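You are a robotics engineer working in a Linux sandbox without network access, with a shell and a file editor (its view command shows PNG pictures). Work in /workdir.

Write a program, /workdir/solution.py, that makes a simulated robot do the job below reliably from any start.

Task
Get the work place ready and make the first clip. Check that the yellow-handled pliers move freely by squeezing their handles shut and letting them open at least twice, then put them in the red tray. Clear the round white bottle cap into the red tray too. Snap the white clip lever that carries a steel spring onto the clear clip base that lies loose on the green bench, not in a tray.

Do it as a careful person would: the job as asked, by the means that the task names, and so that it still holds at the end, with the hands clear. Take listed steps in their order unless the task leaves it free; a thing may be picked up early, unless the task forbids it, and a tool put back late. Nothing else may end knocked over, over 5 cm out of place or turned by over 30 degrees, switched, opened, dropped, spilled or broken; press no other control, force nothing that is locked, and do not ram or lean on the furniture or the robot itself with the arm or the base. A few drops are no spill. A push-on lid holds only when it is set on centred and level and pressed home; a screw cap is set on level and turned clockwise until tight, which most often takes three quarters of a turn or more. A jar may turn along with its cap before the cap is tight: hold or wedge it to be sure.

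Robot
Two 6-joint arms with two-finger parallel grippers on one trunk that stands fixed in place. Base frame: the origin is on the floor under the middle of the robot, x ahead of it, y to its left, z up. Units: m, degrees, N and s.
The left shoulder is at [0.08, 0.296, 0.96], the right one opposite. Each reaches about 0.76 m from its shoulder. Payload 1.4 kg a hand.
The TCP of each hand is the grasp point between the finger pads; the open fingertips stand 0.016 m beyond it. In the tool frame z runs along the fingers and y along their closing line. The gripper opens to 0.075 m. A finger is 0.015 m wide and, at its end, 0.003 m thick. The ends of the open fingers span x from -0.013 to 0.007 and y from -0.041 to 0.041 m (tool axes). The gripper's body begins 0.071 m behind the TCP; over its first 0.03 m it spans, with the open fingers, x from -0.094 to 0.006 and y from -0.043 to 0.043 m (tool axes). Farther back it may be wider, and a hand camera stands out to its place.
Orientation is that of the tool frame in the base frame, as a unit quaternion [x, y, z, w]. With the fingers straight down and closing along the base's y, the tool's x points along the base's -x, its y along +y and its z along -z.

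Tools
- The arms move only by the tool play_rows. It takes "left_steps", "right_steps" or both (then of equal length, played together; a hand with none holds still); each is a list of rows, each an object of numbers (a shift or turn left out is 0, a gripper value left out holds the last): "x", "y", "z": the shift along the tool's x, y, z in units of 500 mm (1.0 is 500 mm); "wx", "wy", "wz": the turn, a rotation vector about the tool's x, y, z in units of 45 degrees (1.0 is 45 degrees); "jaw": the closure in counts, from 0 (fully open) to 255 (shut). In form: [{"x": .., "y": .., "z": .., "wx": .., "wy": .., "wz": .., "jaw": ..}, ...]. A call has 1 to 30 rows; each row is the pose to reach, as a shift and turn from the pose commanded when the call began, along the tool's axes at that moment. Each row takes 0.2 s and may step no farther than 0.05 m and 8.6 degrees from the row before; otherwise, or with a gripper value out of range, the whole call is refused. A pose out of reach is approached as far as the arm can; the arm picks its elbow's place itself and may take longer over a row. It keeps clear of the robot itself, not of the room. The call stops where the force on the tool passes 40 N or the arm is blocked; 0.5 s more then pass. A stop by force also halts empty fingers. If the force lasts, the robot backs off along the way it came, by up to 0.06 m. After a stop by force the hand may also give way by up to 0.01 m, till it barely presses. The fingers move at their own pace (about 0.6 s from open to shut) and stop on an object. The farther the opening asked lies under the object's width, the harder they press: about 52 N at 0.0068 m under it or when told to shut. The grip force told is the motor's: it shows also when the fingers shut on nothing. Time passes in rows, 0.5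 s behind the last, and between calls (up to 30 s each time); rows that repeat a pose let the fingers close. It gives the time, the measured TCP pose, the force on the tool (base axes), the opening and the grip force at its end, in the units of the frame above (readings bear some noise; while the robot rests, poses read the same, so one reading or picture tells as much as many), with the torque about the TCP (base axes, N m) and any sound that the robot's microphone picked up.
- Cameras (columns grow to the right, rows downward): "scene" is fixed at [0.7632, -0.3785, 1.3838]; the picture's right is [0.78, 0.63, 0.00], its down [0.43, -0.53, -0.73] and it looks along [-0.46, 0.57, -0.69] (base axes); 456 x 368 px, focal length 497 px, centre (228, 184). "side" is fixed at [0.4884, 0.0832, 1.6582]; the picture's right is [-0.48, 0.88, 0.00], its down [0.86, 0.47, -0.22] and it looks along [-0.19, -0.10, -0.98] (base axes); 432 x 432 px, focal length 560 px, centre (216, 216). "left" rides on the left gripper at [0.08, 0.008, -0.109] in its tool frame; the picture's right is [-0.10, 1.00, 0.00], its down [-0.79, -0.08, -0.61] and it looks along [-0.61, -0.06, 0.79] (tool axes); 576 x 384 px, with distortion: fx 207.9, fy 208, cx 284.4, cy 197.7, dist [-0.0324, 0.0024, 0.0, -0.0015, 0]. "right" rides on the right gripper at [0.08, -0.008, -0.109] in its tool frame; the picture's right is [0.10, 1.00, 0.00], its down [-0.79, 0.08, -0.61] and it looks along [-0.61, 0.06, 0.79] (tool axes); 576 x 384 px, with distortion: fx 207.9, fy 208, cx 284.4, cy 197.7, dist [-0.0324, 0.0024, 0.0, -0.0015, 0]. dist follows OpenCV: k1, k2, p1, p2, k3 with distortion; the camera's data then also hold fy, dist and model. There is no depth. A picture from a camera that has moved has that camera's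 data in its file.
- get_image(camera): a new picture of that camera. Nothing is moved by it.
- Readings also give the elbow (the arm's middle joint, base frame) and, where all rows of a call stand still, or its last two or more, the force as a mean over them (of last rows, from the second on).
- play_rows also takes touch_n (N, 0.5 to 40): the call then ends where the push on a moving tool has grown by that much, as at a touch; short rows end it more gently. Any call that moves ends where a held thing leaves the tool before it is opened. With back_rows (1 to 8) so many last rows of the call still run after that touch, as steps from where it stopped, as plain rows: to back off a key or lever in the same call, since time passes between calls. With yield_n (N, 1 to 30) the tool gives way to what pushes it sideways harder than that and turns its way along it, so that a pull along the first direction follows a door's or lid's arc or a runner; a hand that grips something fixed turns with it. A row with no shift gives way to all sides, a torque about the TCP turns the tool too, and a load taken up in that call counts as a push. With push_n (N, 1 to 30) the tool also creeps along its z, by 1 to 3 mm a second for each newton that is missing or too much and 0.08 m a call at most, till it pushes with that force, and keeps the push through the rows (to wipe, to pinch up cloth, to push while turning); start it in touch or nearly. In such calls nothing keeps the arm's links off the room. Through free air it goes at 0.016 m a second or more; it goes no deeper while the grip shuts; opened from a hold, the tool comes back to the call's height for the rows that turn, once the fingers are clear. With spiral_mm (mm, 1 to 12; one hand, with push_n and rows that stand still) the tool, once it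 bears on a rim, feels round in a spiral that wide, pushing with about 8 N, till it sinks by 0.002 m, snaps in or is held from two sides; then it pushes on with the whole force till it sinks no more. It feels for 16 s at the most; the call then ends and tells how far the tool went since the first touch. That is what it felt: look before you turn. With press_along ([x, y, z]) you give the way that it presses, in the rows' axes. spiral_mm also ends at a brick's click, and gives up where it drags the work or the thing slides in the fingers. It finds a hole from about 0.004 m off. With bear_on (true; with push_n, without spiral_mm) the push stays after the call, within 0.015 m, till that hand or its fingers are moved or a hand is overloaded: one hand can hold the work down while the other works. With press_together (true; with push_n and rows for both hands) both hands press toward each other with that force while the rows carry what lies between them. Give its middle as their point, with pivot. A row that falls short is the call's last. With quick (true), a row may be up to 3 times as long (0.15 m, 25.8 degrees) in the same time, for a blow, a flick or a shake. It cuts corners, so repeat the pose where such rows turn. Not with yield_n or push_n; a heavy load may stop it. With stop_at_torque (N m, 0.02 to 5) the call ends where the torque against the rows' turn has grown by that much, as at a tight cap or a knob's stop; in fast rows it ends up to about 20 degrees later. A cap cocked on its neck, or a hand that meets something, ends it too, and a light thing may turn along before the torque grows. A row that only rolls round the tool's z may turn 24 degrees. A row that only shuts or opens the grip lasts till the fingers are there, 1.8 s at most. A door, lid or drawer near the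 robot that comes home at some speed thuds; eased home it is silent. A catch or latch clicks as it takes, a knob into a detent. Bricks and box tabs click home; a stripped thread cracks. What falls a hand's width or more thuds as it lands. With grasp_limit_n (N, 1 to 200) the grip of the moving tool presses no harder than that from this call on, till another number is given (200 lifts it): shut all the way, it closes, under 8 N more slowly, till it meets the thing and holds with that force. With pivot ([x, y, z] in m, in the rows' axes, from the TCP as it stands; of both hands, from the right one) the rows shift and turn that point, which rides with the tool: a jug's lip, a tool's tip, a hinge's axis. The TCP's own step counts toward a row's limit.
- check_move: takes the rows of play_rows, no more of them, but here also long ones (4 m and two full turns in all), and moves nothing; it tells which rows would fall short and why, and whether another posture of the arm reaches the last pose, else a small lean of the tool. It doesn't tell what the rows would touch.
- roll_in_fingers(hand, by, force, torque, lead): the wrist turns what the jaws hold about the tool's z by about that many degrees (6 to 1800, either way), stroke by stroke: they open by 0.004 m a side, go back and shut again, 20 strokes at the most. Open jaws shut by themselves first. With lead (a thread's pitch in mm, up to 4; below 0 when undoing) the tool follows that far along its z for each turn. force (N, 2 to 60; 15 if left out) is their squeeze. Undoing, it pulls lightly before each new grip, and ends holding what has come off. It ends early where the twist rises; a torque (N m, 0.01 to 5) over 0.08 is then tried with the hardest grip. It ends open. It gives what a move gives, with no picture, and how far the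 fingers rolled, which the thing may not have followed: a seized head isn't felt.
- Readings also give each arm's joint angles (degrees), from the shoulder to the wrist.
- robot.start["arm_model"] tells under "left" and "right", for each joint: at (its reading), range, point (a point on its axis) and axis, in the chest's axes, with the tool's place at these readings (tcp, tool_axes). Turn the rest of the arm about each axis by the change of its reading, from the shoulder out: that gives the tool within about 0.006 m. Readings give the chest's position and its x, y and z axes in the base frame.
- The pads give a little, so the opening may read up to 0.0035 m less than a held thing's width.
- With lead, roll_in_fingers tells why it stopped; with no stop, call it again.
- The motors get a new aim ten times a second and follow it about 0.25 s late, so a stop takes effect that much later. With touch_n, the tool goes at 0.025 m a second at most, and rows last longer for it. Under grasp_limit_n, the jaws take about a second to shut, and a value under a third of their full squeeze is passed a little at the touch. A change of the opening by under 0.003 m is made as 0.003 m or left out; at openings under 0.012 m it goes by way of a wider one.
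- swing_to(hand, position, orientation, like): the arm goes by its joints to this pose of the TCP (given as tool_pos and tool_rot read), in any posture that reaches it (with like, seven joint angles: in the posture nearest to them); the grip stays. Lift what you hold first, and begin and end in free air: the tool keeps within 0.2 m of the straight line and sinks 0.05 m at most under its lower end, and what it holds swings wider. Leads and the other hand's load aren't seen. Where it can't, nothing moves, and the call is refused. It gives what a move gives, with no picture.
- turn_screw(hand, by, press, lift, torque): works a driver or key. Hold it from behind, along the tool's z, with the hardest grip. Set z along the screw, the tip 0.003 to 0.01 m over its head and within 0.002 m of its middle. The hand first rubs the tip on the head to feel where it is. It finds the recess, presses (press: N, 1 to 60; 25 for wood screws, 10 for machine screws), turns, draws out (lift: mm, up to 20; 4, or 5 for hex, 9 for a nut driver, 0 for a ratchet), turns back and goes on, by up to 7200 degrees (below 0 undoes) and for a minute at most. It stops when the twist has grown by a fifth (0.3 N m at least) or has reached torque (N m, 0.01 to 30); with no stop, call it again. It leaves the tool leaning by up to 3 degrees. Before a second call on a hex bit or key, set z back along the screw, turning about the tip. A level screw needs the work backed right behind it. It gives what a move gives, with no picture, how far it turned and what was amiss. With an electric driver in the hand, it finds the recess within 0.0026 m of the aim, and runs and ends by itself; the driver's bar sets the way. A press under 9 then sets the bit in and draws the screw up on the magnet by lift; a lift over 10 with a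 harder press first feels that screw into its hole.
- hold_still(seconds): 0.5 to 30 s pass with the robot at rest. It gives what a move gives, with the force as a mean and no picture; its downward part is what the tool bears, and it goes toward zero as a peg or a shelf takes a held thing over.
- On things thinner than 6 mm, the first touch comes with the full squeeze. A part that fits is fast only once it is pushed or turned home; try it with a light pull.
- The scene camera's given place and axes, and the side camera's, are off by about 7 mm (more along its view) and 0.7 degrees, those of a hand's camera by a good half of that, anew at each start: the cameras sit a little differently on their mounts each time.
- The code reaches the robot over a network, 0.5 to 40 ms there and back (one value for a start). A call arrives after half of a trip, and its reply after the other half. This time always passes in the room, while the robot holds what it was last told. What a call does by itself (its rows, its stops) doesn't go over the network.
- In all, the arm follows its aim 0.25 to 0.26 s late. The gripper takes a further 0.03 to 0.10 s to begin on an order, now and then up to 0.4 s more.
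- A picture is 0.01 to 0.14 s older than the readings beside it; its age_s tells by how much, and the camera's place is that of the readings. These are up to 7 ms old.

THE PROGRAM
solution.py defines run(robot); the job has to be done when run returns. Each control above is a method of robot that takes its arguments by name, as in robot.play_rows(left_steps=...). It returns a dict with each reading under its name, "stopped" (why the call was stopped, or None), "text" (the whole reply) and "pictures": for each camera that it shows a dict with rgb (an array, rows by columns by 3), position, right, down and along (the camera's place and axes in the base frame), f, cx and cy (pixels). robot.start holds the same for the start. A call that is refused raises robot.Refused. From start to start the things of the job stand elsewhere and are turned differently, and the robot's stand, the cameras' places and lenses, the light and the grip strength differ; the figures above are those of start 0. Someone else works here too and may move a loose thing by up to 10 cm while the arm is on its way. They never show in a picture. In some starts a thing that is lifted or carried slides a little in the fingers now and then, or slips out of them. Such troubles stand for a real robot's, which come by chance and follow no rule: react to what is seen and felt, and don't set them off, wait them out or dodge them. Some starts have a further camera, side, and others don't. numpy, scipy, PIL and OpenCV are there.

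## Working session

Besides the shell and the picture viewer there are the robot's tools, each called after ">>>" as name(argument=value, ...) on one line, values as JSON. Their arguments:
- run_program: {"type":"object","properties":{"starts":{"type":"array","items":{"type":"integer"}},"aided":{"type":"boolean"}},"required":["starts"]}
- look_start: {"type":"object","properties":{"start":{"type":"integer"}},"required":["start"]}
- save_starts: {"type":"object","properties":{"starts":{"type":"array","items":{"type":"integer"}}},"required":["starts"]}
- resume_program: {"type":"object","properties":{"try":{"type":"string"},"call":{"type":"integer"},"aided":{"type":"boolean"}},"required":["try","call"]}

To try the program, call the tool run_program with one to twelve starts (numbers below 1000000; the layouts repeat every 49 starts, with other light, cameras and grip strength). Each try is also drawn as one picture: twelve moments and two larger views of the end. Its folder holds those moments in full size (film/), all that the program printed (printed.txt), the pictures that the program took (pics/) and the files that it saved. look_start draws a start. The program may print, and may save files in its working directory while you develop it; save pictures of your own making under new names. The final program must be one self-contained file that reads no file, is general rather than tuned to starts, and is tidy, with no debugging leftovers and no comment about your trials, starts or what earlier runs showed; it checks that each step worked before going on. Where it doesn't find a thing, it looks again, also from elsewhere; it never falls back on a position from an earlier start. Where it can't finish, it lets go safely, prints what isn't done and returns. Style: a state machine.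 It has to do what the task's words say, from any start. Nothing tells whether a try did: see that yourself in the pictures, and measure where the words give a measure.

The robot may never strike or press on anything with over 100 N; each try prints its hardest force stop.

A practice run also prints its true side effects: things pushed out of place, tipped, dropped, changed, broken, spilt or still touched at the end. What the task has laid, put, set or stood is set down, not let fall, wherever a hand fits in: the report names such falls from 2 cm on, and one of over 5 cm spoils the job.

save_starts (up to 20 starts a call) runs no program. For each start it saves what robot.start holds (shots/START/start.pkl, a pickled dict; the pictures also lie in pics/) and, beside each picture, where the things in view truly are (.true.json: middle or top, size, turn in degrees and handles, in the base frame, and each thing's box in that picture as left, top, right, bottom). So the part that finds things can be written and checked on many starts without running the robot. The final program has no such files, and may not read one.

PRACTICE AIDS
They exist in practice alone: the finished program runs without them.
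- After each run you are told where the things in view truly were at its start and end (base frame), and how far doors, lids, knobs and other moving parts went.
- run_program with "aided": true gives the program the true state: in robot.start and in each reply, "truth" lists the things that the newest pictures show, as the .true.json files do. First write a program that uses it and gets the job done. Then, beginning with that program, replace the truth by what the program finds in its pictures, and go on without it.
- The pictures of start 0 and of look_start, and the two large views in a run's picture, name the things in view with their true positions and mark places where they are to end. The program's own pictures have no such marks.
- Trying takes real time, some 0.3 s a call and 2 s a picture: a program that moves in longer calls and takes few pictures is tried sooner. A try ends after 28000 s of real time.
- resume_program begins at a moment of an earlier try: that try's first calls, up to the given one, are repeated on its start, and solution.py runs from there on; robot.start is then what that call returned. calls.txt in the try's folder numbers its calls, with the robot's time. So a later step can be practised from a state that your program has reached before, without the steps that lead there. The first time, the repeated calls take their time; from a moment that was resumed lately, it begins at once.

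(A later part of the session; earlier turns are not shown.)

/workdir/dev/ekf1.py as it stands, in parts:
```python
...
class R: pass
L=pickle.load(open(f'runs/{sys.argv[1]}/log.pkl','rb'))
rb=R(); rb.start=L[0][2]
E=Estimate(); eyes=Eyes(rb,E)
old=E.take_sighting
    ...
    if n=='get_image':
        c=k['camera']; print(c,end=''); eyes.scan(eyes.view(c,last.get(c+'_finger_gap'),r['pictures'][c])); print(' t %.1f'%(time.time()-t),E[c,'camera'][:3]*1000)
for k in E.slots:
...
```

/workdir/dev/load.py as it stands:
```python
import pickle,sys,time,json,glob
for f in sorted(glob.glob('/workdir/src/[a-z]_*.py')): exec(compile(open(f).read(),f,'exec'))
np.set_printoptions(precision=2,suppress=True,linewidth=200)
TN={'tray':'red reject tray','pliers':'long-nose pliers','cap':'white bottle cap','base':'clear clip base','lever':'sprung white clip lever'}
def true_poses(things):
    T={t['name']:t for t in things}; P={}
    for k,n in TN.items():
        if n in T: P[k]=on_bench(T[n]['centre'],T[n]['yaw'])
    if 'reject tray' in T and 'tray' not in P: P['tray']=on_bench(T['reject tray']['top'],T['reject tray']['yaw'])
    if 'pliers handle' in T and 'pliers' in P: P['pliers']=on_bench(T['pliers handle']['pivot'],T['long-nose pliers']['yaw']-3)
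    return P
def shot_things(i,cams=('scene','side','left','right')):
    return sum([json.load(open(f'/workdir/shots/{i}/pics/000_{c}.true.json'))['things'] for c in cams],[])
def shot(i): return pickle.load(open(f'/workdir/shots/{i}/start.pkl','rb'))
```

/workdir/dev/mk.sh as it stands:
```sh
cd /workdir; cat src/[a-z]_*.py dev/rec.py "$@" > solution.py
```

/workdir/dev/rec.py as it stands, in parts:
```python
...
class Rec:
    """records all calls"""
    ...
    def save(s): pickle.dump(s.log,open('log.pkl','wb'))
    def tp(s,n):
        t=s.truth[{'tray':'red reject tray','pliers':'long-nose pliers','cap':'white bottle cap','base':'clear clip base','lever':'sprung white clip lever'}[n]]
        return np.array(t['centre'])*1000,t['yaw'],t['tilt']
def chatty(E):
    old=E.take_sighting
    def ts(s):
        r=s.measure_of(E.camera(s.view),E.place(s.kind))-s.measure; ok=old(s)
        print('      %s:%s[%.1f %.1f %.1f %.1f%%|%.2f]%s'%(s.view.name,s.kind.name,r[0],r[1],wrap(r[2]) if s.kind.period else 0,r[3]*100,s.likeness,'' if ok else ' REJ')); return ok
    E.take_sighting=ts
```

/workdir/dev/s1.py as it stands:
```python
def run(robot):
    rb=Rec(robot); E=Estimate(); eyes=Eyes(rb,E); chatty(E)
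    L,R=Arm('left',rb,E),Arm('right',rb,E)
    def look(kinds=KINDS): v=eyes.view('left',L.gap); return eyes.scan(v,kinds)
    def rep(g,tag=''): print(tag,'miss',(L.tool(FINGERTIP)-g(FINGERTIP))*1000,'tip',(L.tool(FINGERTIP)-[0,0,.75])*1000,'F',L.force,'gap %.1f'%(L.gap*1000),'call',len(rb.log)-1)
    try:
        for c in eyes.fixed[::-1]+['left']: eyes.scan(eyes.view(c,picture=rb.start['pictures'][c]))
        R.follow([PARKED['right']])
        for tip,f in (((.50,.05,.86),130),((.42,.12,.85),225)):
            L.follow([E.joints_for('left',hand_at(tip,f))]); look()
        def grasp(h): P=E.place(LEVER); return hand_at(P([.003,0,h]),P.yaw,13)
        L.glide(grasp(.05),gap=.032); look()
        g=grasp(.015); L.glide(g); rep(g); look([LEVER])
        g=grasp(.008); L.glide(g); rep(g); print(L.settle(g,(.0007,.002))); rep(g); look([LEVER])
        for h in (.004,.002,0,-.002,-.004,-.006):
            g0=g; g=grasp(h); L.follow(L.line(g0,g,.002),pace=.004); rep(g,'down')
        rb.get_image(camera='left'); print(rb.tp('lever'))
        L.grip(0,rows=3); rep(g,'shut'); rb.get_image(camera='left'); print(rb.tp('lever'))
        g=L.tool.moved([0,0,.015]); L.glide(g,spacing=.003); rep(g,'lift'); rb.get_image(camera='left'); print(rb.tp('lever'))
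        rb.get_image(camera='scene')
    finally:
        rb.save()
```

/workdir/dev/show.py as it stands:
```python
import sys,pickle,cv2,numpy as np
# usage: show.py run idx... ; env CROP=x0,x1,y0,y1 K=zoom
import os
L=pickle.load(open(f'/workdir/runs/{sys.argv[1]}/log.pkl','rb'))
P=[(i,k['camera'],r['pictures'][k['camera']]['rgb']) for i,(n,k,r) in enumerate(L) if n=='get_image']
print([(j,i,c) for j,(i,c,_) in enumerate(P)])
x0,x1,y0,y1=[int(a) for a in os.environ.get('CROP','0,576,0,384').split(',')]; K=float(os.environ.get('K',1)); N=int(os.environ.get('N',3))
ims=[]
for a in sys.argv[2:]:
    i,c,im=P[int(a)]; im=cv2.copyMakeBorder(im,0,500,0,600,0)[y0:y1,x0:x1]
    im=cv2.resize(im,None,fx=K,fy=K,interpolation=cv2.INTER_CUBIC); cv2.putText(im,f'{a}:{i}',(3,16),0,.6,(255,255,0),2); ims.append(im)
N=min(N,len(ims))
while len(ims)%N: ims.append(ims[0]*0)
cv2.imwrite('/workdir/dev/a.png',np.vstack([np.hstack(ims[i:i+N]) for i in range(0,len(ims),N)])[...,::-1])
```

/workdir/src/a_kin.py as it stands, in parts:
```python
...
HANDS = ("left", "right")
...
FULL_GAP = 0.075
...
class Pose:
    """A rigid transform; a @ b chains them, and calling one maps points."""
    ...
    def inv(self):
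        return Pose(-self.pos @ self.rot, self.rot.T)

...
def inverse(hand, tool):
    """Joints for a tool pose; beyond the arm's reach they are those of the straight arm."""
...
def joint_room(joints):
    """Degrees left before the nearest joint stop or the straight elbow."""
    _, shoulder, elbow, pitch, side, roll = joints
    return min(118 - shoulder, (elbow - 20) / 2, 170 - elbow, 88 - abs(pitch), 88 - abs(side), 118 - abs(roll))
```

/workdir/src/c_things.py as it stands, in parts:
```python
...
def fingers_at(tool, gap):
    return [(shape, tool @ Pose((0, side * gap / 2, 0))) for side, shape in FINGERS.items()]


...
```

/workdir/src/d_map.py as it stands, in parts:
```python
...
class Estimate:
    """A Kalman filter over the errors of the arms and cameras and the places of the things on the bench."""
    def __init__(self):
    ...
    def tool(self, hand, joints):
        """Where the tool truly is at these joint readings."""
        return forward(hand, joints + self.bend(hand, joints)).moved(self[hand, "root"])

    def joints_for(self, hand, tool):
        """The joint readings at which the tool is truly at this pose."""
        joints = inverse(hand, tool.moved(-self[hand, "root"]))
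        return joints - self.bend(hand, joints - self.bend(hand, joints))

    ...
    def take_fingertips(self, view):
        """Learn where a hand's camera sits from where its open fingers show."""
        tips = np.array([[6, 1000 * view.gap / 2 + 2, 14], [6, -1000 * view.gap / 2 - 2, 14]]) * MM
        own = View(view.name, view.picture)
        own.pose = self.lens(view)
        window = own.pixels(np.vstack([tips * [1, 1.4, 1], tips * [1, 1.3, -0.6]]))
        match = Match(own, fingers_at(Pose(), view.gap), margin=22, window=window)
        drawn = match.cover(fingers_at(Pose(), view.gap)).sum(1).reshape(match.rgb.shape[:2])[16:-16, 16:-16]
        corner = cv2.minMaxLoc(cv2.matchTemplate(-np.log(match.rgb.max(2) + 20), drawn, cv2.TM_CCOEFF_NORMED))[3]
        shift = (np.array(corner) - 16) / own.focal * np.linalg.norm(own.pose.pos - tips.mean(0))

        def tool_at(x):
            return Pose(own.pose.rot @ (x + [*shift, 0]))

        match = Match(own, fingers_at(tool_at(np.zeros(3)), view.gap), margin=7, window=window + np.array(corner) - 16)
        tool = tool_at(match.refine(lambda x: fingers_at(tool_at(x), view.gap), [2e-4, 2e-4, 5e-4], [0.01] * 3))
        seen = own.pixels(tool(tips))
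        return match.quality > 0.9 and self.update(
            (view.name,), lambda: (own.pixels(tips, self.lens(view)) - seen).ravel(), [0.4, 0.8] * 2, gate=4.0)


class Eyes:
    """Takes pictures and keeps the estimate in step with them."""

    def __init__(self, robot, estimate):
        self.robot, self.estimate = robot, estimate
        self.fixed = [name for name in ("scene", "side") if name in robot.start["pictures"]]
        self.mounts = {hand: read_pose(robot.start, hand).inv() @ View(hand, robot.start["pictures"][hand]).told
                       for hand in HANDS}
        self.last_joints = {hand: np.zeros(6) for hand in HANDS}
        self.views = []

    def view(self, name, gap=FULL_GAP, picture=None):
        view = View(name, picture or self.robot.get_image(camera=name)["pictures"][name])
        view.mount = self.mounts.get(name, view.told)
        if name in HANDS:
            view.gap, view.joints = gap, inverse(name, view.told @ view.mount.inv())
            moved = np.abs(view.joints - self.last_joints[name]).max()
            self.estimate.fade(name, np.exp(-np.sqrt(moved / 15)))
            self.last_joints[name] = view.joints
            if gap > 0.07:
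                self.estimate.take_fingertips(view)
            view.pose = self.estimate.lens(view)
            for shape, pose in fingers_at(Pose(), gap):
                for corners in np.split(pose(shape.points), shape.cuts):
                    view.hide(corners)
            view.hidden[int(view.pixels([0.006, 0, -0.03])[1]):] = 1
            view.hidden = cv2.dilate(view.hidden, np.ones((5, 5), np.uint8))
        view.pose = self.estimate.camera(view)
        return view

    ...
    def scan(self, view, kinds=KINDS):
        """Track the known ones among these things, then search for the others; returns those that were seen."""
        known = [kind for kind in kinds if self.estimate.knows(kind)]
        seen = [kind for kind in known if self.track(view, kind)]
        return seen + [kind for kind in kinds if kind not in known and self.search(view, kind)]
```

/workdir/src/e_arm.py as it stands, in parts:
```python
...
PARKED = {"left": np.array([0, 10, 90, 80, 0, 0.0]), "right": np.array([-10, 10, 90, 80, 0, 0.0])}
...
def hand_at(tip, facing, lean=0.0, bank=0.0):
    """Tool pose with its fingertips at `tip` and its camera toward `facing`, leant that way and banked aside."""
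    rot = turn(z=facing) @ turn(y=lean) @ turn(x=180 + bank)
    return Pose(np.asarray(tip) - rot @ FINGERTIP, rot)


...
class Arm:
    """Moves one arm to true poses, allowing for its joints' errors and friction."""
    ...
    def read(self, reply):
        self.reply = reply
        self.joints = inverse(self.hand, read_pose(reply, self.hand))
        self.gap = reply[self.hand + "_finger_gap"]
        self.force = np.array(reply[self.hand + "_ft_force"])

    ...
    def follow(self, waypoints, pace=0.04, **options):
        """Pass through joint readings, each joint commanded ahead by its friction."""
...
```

```bash
cd /workdir; sed -i '/^X=np.array(X);U=np.array(U)/d; /^for t in fin: print/d' dev/t.py; python3 dev/t.py
```

```text
[[1140.7    72.93]
 [1175.78  116.09]
 [1257.15  345.32]
 [1283.01  303.63]
 [1157.54  317.33]
 [1110.28  233.61]
 [1268.52  214.32]]
[  24.71   75.14 -246.44  -63.3    57.28    3.42] 230.5204311114096
[ -26.02   36.66 -130.39  -26.91   11.04    7.34] 255.05434636065658
[-44.74  10.13 -19.3    2.4   -3.88   1.39] 310.88095937985526
[-100.88  -82.53 -352.09 -117.38  142.25  -13.67] 101.02732847746253
[ -30.36   44.22 -148.01  -35.71   11.84    9.45] 299.53858286320616
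[   1.22  -70.7  -469.73 -109.9   111.55  -31.97] 286.2833883255185
[ 108.83   82.41 -118.61  -28.64   36.22  -16.82] 299.8088126546373
[-19.54   9.56 -17.27   2.66   3.17   0.04] 12.52099378813425
```

```bash
cd /workdir; python3 - <<'E'
s=open('src/d_map.py').read()
s=s.replace('''    def __init__(self, robot, estimate):
        self.robot, self.estimate = robot, estimate
''','''    def __init__(self, robot, estimate, arms):
        self.robot, self.estimate, self.arms = robot, estimate, arms
''')
s=s.replace("def view(self, name, gap=FULL_GAP, picture=None):","def view(self, name, picture=None):")
s=s.replace("view.gap, view.joints = gap, inverse(name, view.told @ view.mount.inv())","view.gap, view.joints = self.arms[name].gap, self.arms[name].joints")
s=s.replace("if gap > 0.07","if view.gap > 0.07").replace("fingers_at(Pose(), gap)","fingers_at(Pose(), view.gap)")
open('src/d_map.py','w').write(s)
s=open('dev/ekf1.py').read()
s=s.replace("eyes=Eyes(rb,E)","arms={h:Arm(h,rb,E) for h in HANDS}; eyes=Eyes(rb,E,arms)").replace("last=r\n","[a.read(r) for a in arms.values()]\n").replace("last.get(c+'_finger_gap'),","").replace("print(c,end=''); eyes.scan(eyes.view(c,r[","print(c,arms[c].joints.round() if c in arms else '',end=''); eyes.scan(eyes.view(c,r[")
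open('dev/ekf1.py','w').write(s)
E
cat > dev/s2.py <<'E'
def run(robot):
    rb=Rec(robot); E=Estimate(); L,R=Arm('left',rb,E),Arm('right',rb,E)
    try:
        R.follow([PARKED['right']])
        def at(q):
            L.follow([np.array(q,float)]); rb.get_image(camera='left')
        at([-30,30,85,60,0,0]); at([-20,33,85,60,0,70]); at([-35,33,85,60,0,-30]); at([-30,40,70,50,0,-10])
        for el in (60,50,40,32,26,21):
            at([-30,85-.7*el,el,min(86,92-.3*el)-8,0,-10]); print(L.joints,L.command-L.joints,L.force,L.tool.pos)
        L.read(rb.hold_still(seconds=1.0)); rb.get_image(camera='left')
        at([-25,6,88,85,0,25]); at([-30.7,73.4,16,87.5,-2.6,-13]); print(L.joints,L.command-L.joints,L.force)
        L.read(rb.hold_still(seconds=1.0)); rb.get_image(camera='left');  print(L.joints,L.command-L.joints,L.force)
    finally:
        rb.save()
E
sh dev/mk.sh dev/s2.py
```

```text
(no output)
```

>>> run_program(starts=[3], aided=true)

```text
start 3: the program ran to its end; ended at 24 s after 29 calls; force stops 0; side effects: none; picture: runs/012_start3/film.png
truly, at the start (base frame, m): pliers handle middle [0.347, 0.143, 0.755], turned to -0.0 degrees (shut 0.0, open 18.0); long-nose pliers middle [0.325, 0.157, 0.755], turned -109.0 degrees; reject tray top [0.491, -0.026, 0.754], turned -140.0 degrees; white bottle cap middle [0.576, -0.099, 0.755], turned -50.0 degrees; clear clip base middle [0.419, 0.057, 0.753], turned 157.0 degrees; sprung white clip lever middle [0.416, 0.161, 0.754], turned -135.0 degrees; red reject tray middle [0.491, -0.026, 0.764], turned -140.0 degrees; press lever middle [0.277, 0.531, 0.911], turned to -0.0 degrees (shut 0.0, open 42.0); small blue basket middle [0.548, 0.371, 0.801], turned 151.0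 degrees; clip thumb lever middle [0.601, 0.073, 0.758], turned to -0.0 degrees (shut 0.0, open 8.0); spring press middle [0.281, 0.536, 0.789], turned 135.0 degrees; clip thumb lever middle [0.638, 0.107, 0.758], turned to -0.0 degrees (shut 0.0, open 8.0); finished spring clip middle [0.636, 0.105, 0.757], turned -132.0 degrees
truly, at the end (base frame, m): pliers handle middle [0.347, 0.143, 0.755], turned to -0.0 degrees (shut 0.0, open 18.0); long-nose pliers middle [0.325, 0.157, 0.755], turned -109.0 degrees; reject tray top [0.491, -0.026, 0.754], turned -140.0 degrees; white bottle cap middle [0.576, -0.099, 0.755], turned -50.0 degrees; clear clip base middle [0.419, 0.057, 0.753], turned 157.0 degrees; red reject tray middle [0.491, -0.026, 0.764], turned -140.0 degrees; clip thumb lever middle [0.601, 0.073, 0.758], turned to -0.0 degrees (shut 0.0, open 8.0); finished spring clip middle [0.599, 0.072, 0.757], turned -159.0 degrees; clip thumb lever middle [0.635, 0.039, 0.758], turned to -0.0 degrees (shut 0.0, open 8.0); sprung white clip lever middle [0.416, 0.161, 0.754], turned -135.0 degrees; finished spring clip middle [0.634, 0.037, 0.757], turned -127.0 degrees; clip thumb lever middle [0.638, 0.107, 0.758], turned to -0.0 degrees (shut 0.0, open 8.0); finished spring clip middle [0.636, 0.105, 0.757], turned -132.0 degrees; yellow parts tray middle [0.653, 0.059, 0.759], turned 135.0 degrees; clip thumb lever middle [0.666, 0.009, 0.758], turned to -0.0 degrees (shut 0.0, open 8.0); clip thumb lever middle [0.67, 0.075, 0.758], turned to -0.0 degrees (shut 0.0, open 8.0)
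truly, parts that move: pliers handle turns from 0 (shut) to 18 (open) degrees: -0 at the start, -0 to -0 on the way, -0 at the end; press lever turns from 0 (shut) to 42 (open) degrees: -0 at the start, -0 to -0 on the way, -0 at the end; clip thumb lever turns from 0 (shut) to 8 (open) degrees: -0 at the start, -0 to -0 on the way, -0 at the end; clip thumb lever turns from 0 (shut) to 8 (open) degrees: -0 at the start, -0 to -0 on the way, -0 at the end; clip thumb lever turns from 0 (shut) to 8 (open) degrees: -0 at the start, -0 to -0 on the way, -0 at the end; clip thumb lever turns from 0 (shut) to 8 (open) degrees: -0 at the start, -0 to -0 on the way, -0 at the end; clip thumb lever turns from 0 (shut) to 8 (open) degrees: -0 at the start, -0 to -0 on the way, -0 at the end; clip thumb lever turns from 0 (shut) to 8 (open) degrees: -0 at the start, -0 to -0 on the way, -0 at the end
[-30.06  43.22  59.63  66.17  -0.17 -10.1 ] [-0.18  0.53 -0.08  0.11  0.03  0.37] [-10.    6.6  -1.6] [0.46 0.08 0.91]
[-29.96  50.86  48.67  69.79   0.26  -9.89] [ 0.1  -0.11  0.88 -0.51  0.07  0.12] [-12.6   6.4  -2.8] [0.48 0.07 0.9 ]
[-30.16  57.47  39.42  72.4    0.05  -9.88] [ 0.06  0.28  0.13 -0.12 -0.4  -0.37] [-5.9  3.8 -1.7] [0.49 0.06 0.89]
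[-29.97  63.26  31.04  74.65   0.09  -9.97] [ 0.2   0.09  0.51  0.03 -0.25 -0.29] [-11.2   7.4  -2.8] [0.5  0.05 0.88]
[-30.05  67.68  22.68  76.93   0.05  -9.86] [-0.03 -0.13  2.87 -0.45 -0.29 -0.24] [-9.1  5.4 -0.5] [0.51 0.05 0.87]
[-29.93  71.62  22.23  76.14   0.03  -9.85] [ 0.04 -0.57 -1.68  1.84 -0.18 -0.41] [-13.9   9.   -4.9] [0.51 0.05 0.84]
[-30.81  71.28  20.58  79.14  -2.54 -12.95] [-0.14  2.87 -4.58  8.36 -0.41 -0.35] [-1.6  1.4 -1.7]
[-30.89  71.21  21.88  75.35  -2.6  -13.01] [-0.06  2.94 -5.88 12.15 -0.35 -0.29] [-11.6   6.7  -3.5]
```

```bash
cd /workdir; python3 dev/ekf1.py 012_start3 | cut -c1-250 | head -24
```

```text
scene  tray[-0.0 -0.0 0.0 -1.5%|0.96]  pliers[0.0 -0.0 -0.0 -0.2%|0.89]  cap[0.0 0.0 0.0 -3.2%|0.99]  base[-0.0 0.0 -0.0 2.2%|0.82]  lever[0.0 0.0 -0.0 -2.4%|0.97] t 4.4
side  tray[-1.2 13.5 0.7 -0.9%|0.96]  pliers[-1.0 1.7 -1.5 -0.3%|0.93]  cap[-0.4 -0.9 0.0 -0.7%|0.99]  base[-0.4 1.0 -0.8 1.5%|0.91]  lever[-0.1 0.2 -1.5 -1.1%|0.97] t 4.9
left  pliers[8.2 0.6 6.8 0.1%|0.94]  lever[-2.2 -0.3 1.7 1.3%|0.98] t 5.1
right  pliers[2.3 16.2 0.4 3.8%|0.90]  lever[-0.2 0.4 -4.8 1.0%|0.93] t 5.3
left [-30.  30.  85.  60.  -0.  -0.]  pliers[5.2 6.5 0.4 -0.9%|0.92]  base[0.2 1.2 -1.3 -1.7%|0.91]  lever[-0.5 1.4 1.3 -1.2%|0.98] t 5.8 [-3.17  2.47 -1.95]
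left [-20.  33.  85.  60.   0.  70.]  tray[-2.6 -5.0 0.3 -0.6%|0.88]  pliers[-1.7 -0.3 -0.5 -1.6%|0.93]  cap[2.6 -1.3 0.0 0.4%|0.98]  base[-1.2 -0.0 -1.7 -2.6%|0.95]  lever[-0.2 0.3 -0.6 -1.1%|0.97] t 6.7 [-3.14  2.31 -2.09]
left [-35.  33.  85.  60.  -0. -30.]  pliers[-0.4 -0.0 -1.0 -0.4%|0.93]  base[0.1 -0.2 -1.3 -1.5%|0.94]  lever[-0.4 0.3 0.2 -1.2%|0.95] t 7.1 [-3.14  2.38 -1.94]
left [-30.  40.  70.  50.   0. -10.]  tray[-2.4 -0.3 0.2 -1.0%|0.91]  cap[-0.4 -0.4 0.0 -0.2%|0.99]  base[-0.4 0.7 -0.2 -2.3%|0.95] t 7.6 [-3.45  2.53 -2.13]
left [-30.  43.  60.  66.  -0. -10.]  tray[2.1 -0.3 -0.1 -1.1%|0.92]  base[1.3 -0.1 -0.5 -2.7%|0.94] t 8.0 [-3.5   2.51 -2.16]
left [-30.  51.  49.  70.   0. -10.]  tray[-0.7 -0.9 -0.1 -1.2%|0.92]  base[-1.1 -0.2 -0.9 -1.9%|0.96] t 8.3 [-3.53  2.54 -2.17]
left [-30.  57.  39.  72.   0. -10.]  tray[0.7 -3.0 -0.2 -1.7%|0.91]  base[-0.3 -1.9 -0.8 -2.2%|0.95] t 8.7 [-3.57  2.51 -2.2 ]
left [-30.  63.  31.  75.   0. -10.]  tray[-2.9 -5.7 -0.1 -1.8%|0.89]  base[-3.0 -3.8 -0.4 -1.9%|0.95] t 9.1 [-3.76  2.4  -2.37]
left [-30.  68.  23.  77.   0. -10.]  base[-9.6 -22.3 -0.1 1.1%|0.95] REJ t 9.6 [-3.75  2.41 -2.37]
left [-30.  72.  22.  76.   0. -10.]  base[-6.8 -14.0 0.0 0.7%|0.95] REJ t 9.9 [-3.74  2.41 -2.36]
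left [-30.  71.  24.  76.  -0. -10.]  base[-1.3 -1.9 0.2 -1.4%|0.95] t 10.1 [-3.78  2.38 -2.37]
left [-25.   6.  88.  86.   0.  25.] t 10.2 [-3.77  2.39 -2.39]
left [-31.  71.  21.  79.  -3. -13.] t 10.3 [-3.77  2.39 -2.39]
left [-31.  71.  22.  75.  -3. -13.] t 10.6 [-3.78  2.39 -2.37]
left zero [-0.9   2.27 -3.06  3.6   2.39 -5.94] [0.52 1.11 0.82 0.7  0.53 0.36]
left sag [ 0.    0.41 -0.79  0.01  0.02  0.  ] [0.1  0.59 0.9  0.96 1.   0.1 ]
left play [-0.  0.  0.  0. -0. -0.] [0.12 0.12 0.12 0.15 0.15 0.15]
left root [ 3.96 -0.42  0.88] [4.96 5.16 4.04]
left camera [-0.    0.   -0.   -0.18  0.38 -0.08] [0.   0.   0.   0.28 0.27 0.21]
scene camera [-0.    0.    0.01  0.39  0.76  0.14] [0.01 0.01 0.01 0.5  0.46 0.45]
```

```bash
cd /workdir; sed -i 's|(elbow - 20) / 2|(elbow - 38) / 2|' src/a_kin.py; python3 - <<'E'
s=open('dev/s1.py').read()
s=s.replace("""eyes=Eyes(rb,E); chatty(E)
    L,R=Arm('left',rb,E),Arm('right',rb,E)""","""chatty(E)
    L,R=Arm('left',rb,E),Arm('right',rb,E); eyes=Eyes(rb,E,{'left':L,'right':R})""").replace("eyes.view('left',L.gap)","eyes.view('left')")
s=s.replace("""        for tip,f in (((.50,.05,.86),130),((.42,.12,.85),225)):
            L.follow([E.joints_for('left',hand_at(tip,f))]); look()""","""        for q in ([-32,33,80,57,0,-25],[-20,33,85,60,0,70]):
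            L.follow([np.array(q,float)]); look()""")
open('dev/s1.py','w').write(s)
E
sh dev/mk.sh dev/s1.py
```

```text
(no output)
```

>>> run_program(starts=[3], aided=true)

```text
start 3: the program ran to its end; ended at 35 s after 31 calls; force stops 0; side effects: lever tipped; lever is still touched; picture: runs/013_start3/film.png
truly, at the start (base frame, m): pliers handle middle [0.347, 0.143, 0.755], turned to -0.0 degrees (shut 0.0, open 18.0); long-nose pliers middle [0.325, 0.157, 0.755], turned -109.0 degrees; reject tray top [0.491, -0.026, 0.754], turned -140.0 degrees; white bottle cap middle [0.576, -0.099, 0.755], turned -50.0 degrees; clear clip base middle [0.419, 0.057, 0.753], turned 157.0 degrees; sprung white clip lever middle [0.416, 0.161, 0.754], turned -135.0 degrees; red reject tray middle [0.491, -0.026, 0.764], turned -140.0 degrees; press lever middle [0.277, 0.531, 0.911], turned to -0.0 degrees (shut 0.0, open 42.0); small blue basket middle [0.548, 0.371, 0.801], turned 151.0 degrees; clip thumb lever middle [0.601, 0.073, 0.758], turned to -0.0 degrees (shut 0.0, open 8.0); spring press middle [0.281, 0.536, 0.789], turned 135.0 degrees; clip thumb lever middle [0.638, 0.107, 0.758], turned to -0.0 degrees (shut 0.0, open 8.0); finished spring clip middle [0.636, 0.105, 0.757], turned -132.0 degrees
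truly, at the end (base frame, m): pliers handle middle [0.347, 0.143, 0.755], turned to -0.0 degrees (shut 0.0, open 18.0); long-nose pliers middle [0.325, 0.157, 0.755], turned -109.0 degrees; reject tray top [0.491, -0.026, 0.754], turned -140.0 degrees; white bottle cap middle [0.576, -0.099, 0.755], turned -50.0 degrees; clear clip base middle [0.419, 0.057, 0.753], turned 157.0 degrees; sprung white clip lever middle [0.42, 0.162, 0.772], turned -135.0 degrees; red reject tray middle [0.491, -0.026, 0.764], turned -140.0 degrees; finished spring clip middle [0.599, 0.072, 0.757], turned -159.0 degrees; clip thumb lever middle [0.601, 0.073, 0.758], turned to -0.0 degrees (shut 0.0, open 8.0); finished spring clip middle [0.636, 0.105, 0.757], turned -132.0 degrees; clip thumb lever middle [0.638, 0.107, 0.758], turned to -0.0 degrees (shut 0.0, open 8.0); clip thumb lever middle [0.635, 0.039, 0.758], turned to -0.0 degrees (shut 0.0, open 8.0); finished spring clip middle [0.634, 0.037, 0.757], turned -127.0 degrees; small blue basket middle [0.548, 0.371, 0.801], turned 151.0 degrees; yellow parts tray middle [0.653, 0.059, 0.759], turned 135.0 degrees; finished spring clip middle [0.668, 0.073, 0.757], turned -138.0 degrees
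truly, parts that move: pliers handle turns from 0 (shut) to 18 (open) degrees: -0 at the start, -0 to -0 on the way, -0 at the end; press lever turns from 0 (shut) to 42 (open) degrees: -0 at the start, -0 to -0 on the way, -0 at the end; clip thumb lever turns from 0 (shut) to 8 (open) degrees: -0 at the start, -0 to -0 on the way, -0 at the end; clip thumb lever turns from 0 (shut) to 8 (open) degrees: -0 at the start, -0 to -0 on the way, -0 at the end; clip thumb lever turns from 0 (shut) to 8 (open) degrees: -0 at the start, -0 to -0 on the way, -0 at the end; clip thumb lever turns from 0 (shut) to 8 (open) degrees: -0 at the start, -0 to -0 on the way, -0 at the end; clip thumb lever turns from 0 (shut) to 8 (open) degrees: -0 at the start, -0 to -0 on the way, -0 at the end; clip thumb lever turns from 0 (shut) to 8 (open) degrees: -0 at the start, -0 to -0 on the way, -0 at the end
      side:tray[0.0 0.0 -0.0 -0.9%|0.96]
      side:pliers[-0.0 0.0 0.0 -0.2%|0.93]
      side:cap[0.0 0.0 0.0 -0.5%|0.99]
      side:base[0.0 0.0 -0.0 2.4%|0.91]
      side:lever[0.0 0.0 -0.0 -0.7%|0.96]
      scene:tray[3.3 -11.3 -0.4 0.8%|0.95]
      scene:pliers[0.2 -0.0 1.6 -0.1%|0.91]
      scene:cap[0.9 0.8 0.0 -1.6%|0.99]
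      scene:base[0.5 -0.6 0.4 2.0%|0.85]
      scene:lever[0.2 -0.1 0.9 -0.4%|0.98]
      left:pliers[9.1 -2.0 7.8 -0.5%|0.94]
      left:lever[-1.8 -0.2 1.5 0.6%|0.98]
      left:pliers[3.6 1.3 0.2 -1.9%|0.91]
      left:base[2.0 1.9 -1.8 -2.6%|0.94]
      left:lever[0.0 2.1 0.1 -1.4%|0.92]
      left:tray[-3.7 -3.9 0.1 -0.5%|0.88]
      left:pliers[-3.7 1.5 0.1 -1.5%|0.94]
      left:cap[1.2 -1.2 0.0 -0.1%|0.98]
      left:base[-1.0 0.2 -0.7 -0.8%|0.95]
      left:lever[-0.5 0.2 -0.1 -0.4%|0.97]
      left:pliers[0.7 1.9 0.2 -1.4%|0.93]
      left:base[1.6 1.8 -1.2 -1.2%|0.93]
      left:lever[0.2 -0.4 -0.8 -0.8%|0.98]
 miss [-1.69 -1.07 -1.73] tip [406.69 156.38  13.27] F [0.2 1.2 1.8] gap 32.2 call 8
      left:lever[-1.2 1.7 -1.4 -0.5%|0.88]
 miss [-0.89 -0.02 -1.23] tip [406.31 157.98   6.77] F [-1.   0.4  3.3] gap 32.2 call 10
True
 miss [ 0.12  0.34 -0.19] tip [407.33 158.34   7.81] F [-0.2  0.2 -2.5] gap 32.2 call 18
      left:lever[-1.2 -2.3 1.0 -0.4%|0.83]
down miss [ 0.65 -0.96 -0.3 ] tip [409.36 157.48   3.7 ] F [-2.9  0.6  1.7] gap 32.2 call 20
down miss [-1.34 -0.31 -0.84] tip [407.37 158.12   1.16] F [-1.9 -0.4  1. ] gap 32.2 call 21
down miss [-0.65 -0.69 -0.03] tip [408.06 157.75  -0.03] F [-0.8  0.1  1.4] gap 32.2 call 22
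down miss [-1.07  0.44  0.81] tip [407.64 158.88  -1.19] F [-1.  -0.9  3.3] gap 32.2 call 23
down miss [-1.31  0.17  2.63] tip [407.4  158.6   -1.37] F [-3.5  1.2  3.8] gap 32.2 call 24
down miss [-1.16  0.08  4.56] tip [407.55 158.52  -1.44] F [-1.1  0.8  5. ] gap 32.2 call 25
(array([416., 161., 754.]), -135.0, 13)
shut miss [ 2.99 -1.72  4.42] tip [411.69 156.71  -1.58] F [1.1 0.3 5. ] gap 1.6 call 27
(array([421., 161., 759.]), -135.0, 90)
lift miss [-1.08  0.09 -0.08] tip [410.61 156.81  13.34] F [ 0.2 -0.5 -2.5] gap 1.6 call 29
(array([420., 162., 772.]), -135.0, 90)
```

```bash
cd /workdir; CROP=226,346,120,220 K=5 python3 dev/show.py 013_start3 3 4 5 6 7
```

```text
[(0, 3, 'left'), (1, 5, 'left'), (2, 7, 'left'), (3, 9, 'left'), (4, 19, 'left'), (5, 26, 'left'), (6, 28, 'left'), (7, 30, 'left'), (8, 31, 'scene')]
```

View /workdir/dev/a.png

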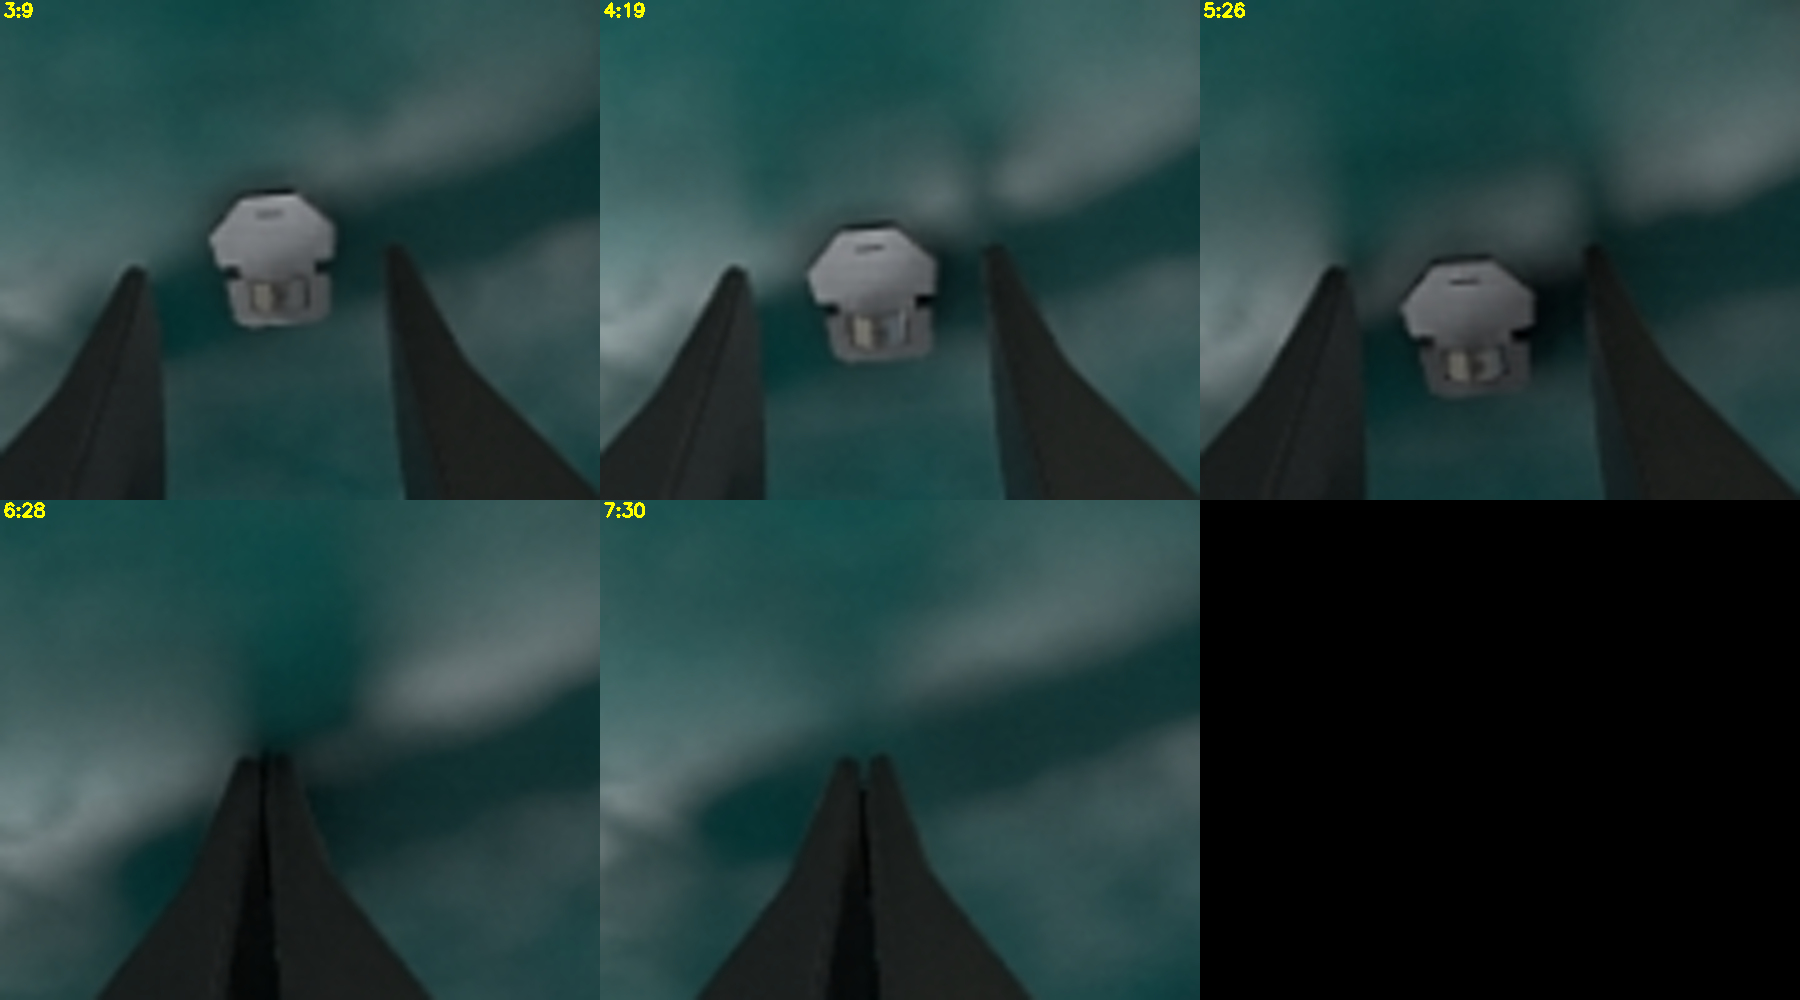

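```bash
cd /workdir; cat > dev/s3.py <<'E'
def run(robot):
    rb=Rec(robot)
    try:
        for f in (4,8,12,16,22,30,40):
            r=rb.play_rows(left_steps=[{'jaw':255}]*6,grasp_limit_n=f)
            rb.get_image(camera='left'); print(f,r['left_finger_gap'],r['left_grip_force'],r['left_ft_force'],r['left_tool_pos'],rb.tp('lever'))
    finally:
        rb.save()
E
sh dev/mk.sh dev/s3.py; sed -n 24,28p runs/013_start3/calls.txt
```

```text
24 31.1 s play_rows
25 32.0 s play_rows
26 32.0 s get_image
27 33.4 s play_rows
28 33.4 s get_image
```

>>> resume_program(try="013_start3", call=25, aided=true)

```text
start 3: the program ran to its end; ended at 45 s after 14 calls; force stops 0; side effects: lever is still touched; picture: runs/014_start3/film.png
truly, at the start (base frame, m): pliers handle middle [0.347, 0.143, 0.755], turned to -0.0 degrees (shut 0.0, open 18.0); long-nose pliers middle [0.325, 0.157, 0.755], turned -109.0 degrees; reject tray top [0.491, -0.026, 0.754], turned -140.0 degrees; white bottle cap middle [0.576, -0.099, 0.755], turned -50.0 degrees; clear clip base middle [0.419, 0.057, 0.753], turned 157.0 degrees; sprung white clip lever middle [0.416, 0.161, 0.754], turned -135.0 degrees; red reject tray middle [0.491, -0.026, 0.764], turned -140.0 degrees; press lever middle [0.277, 0.531, 0.911], turned to -0.0 degrees (shut 0.0, open 42.0); small blue basket middle [0.548, 0.371, 0.801], turned 151.0 degrees; clip thumb lever middle [0.601, 0.073, 0.758], turned to -0.0 degrees (shut 0.0, open 8.0); spring press middle [0.281, 0.536, 0.789], turned 135.0 degrees; clip thumb lever middle [0.638, 0.107, 0.758], turned to -0.0 degrees (shut 0.0, open 8.0); finished spring clip middle [0.636, 0.105, 0.757], turned -132.0 degrees
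truly, at the end (base frame, m): pliers handle middle [0.347, 0.143, 0.755], turned to -0.0 degrees (shut 0.0, open 18.0); long-nose pliers middle [0.325, 0.157, 0.755], turned -109.0 degrees; reject tray top [0.491, -0.026, 0.754], turned -140.0 degrees; white bottle cap middle [0.576, -0.099, 0.755], turned -50.0 degrees; clear clip base middle [0.419, 0.057, 0.753], turned 157.0 degrees; sprung white clip lever middle [0.418, 0.16, 0.754], turned -138.0 degrees; steel clip spring middle [0.422, 0.164, 0.753], turned -138.0 degrees; red reject tray middle [0.491, -0.026, 0.764], turned -140.0 degrees; finished spring clip middle [0.599, 0.072, 0.757], turned -159.0 degrees; clip thumb lever middle [0.601, 0.073, 0.758], turned to -0.0 degrees (shut 0.0, open 8.0); finished spring clip middle [0.636, 0.105, 0.757], turned -132.0 degrees; clip thumb lever middle [0.638, 0.107, 0.758], turned to -0.0 degrees (shut 0.0, open 8.0); finished spring clip middle [0.634, 0.037, 0.757], turned -127.0 degrees; clip thumb lever middle [0.635, 0.039, 0.758], turned to -0.0 degrees (shut 0.0, open 8.0); small blue basket middle [0.548, 0.371, 0.801], turned 151.0 degrees; yellow parts tray middle [0.653, 0.059, 0.759], turned 135.0 degrees
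truly, parts that move: pliers handle turns from 0 (shut) to 18 (open) degrees: -0 at the start, -0 to -0 on the way, -0 at the end; press lever turns from 0 (shut) to 42 (open) degrees: -0 at the start, -0 to -0 on the way, -0 at the end; clip thumb lever turns from 0 (shut) to 8 (open) degrees: -0 at the start, -0 to -0 on the way, -0 at the end; clip thumb lever turns from 0 (shut) to 8 (open) degrees: -0 at the start, -0 to -0 on the way, -0 at the end; clip thumb lever turns from 0 (shut) to 8 (open) degrees: -0 at the start, -0 to -0 on the way, -0 at the end; clip thumb lever turns from 0 (shut) to 8 (open) degrees: -0 at the start, -0 to -0 on the way, -0 at the end; clip thumb lever turns from 0 (shut) to 8 (open) degrees: -0 at the start, -0 to -0 on the way, -0 at the end; clip thumb lever turns from 0 (shut) to 8 (open) degrees: -0 at the start, -0 to -0 on the way, -0 at the end
4 0.018 3.4 [-2.0, 0.2, 4.3] [0.4144, 0.1509, 0.7687] (array([418., 160., 754.]), -138.0, 1)
8 0.0176 6.7 [-2.2, -0.4, 5.4] [0.4145, 0.1508, 0.7687] (array([418., 160., 754.]), -138.0, 1)
12 0.0176 10.7 [-2.3, 1.0, 5.0] [0.4145, 0.1508, 0.7687] (array([418., 160., 754.]), -138.0, 1)
16 0.0172 17.0 [-2.2, 0.2, 4.1] [0.4145, 0.1508, 0.7687] (array([418., 160., 754.]), -138.0, 1)
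22 0.0172 22.8 [-2.4, -0.3, 3.4] [0.4145, 0.1508, 0.7687] (array([418., 160., 754.]), -138.0, 1)
30 0.0172 29.3 [-3.0, 0.3, 5.0] [0.4145, 0.1508, 0.7687] (array([418., 160., 754.]), -138.0, 1)
40 0.0172 35.1 [-1.8, 1.1, 5.1] [0.4145, 0.1508, 0.7687] (array([418., 160., 754.]), -138.0, 1)
```

```bash
cd /workdir; CROP=246,326,150,220 K=8 python3 dev/show.py 014_start3 0 3 6
```

```text
[(0, 2, 'left'), (1, 4, 'left'), (2, 6, 'left'), (3, 8, 'left'), (4, 10, 'left'), (5, 12, 'left'), (6, 14, 'left')]
```

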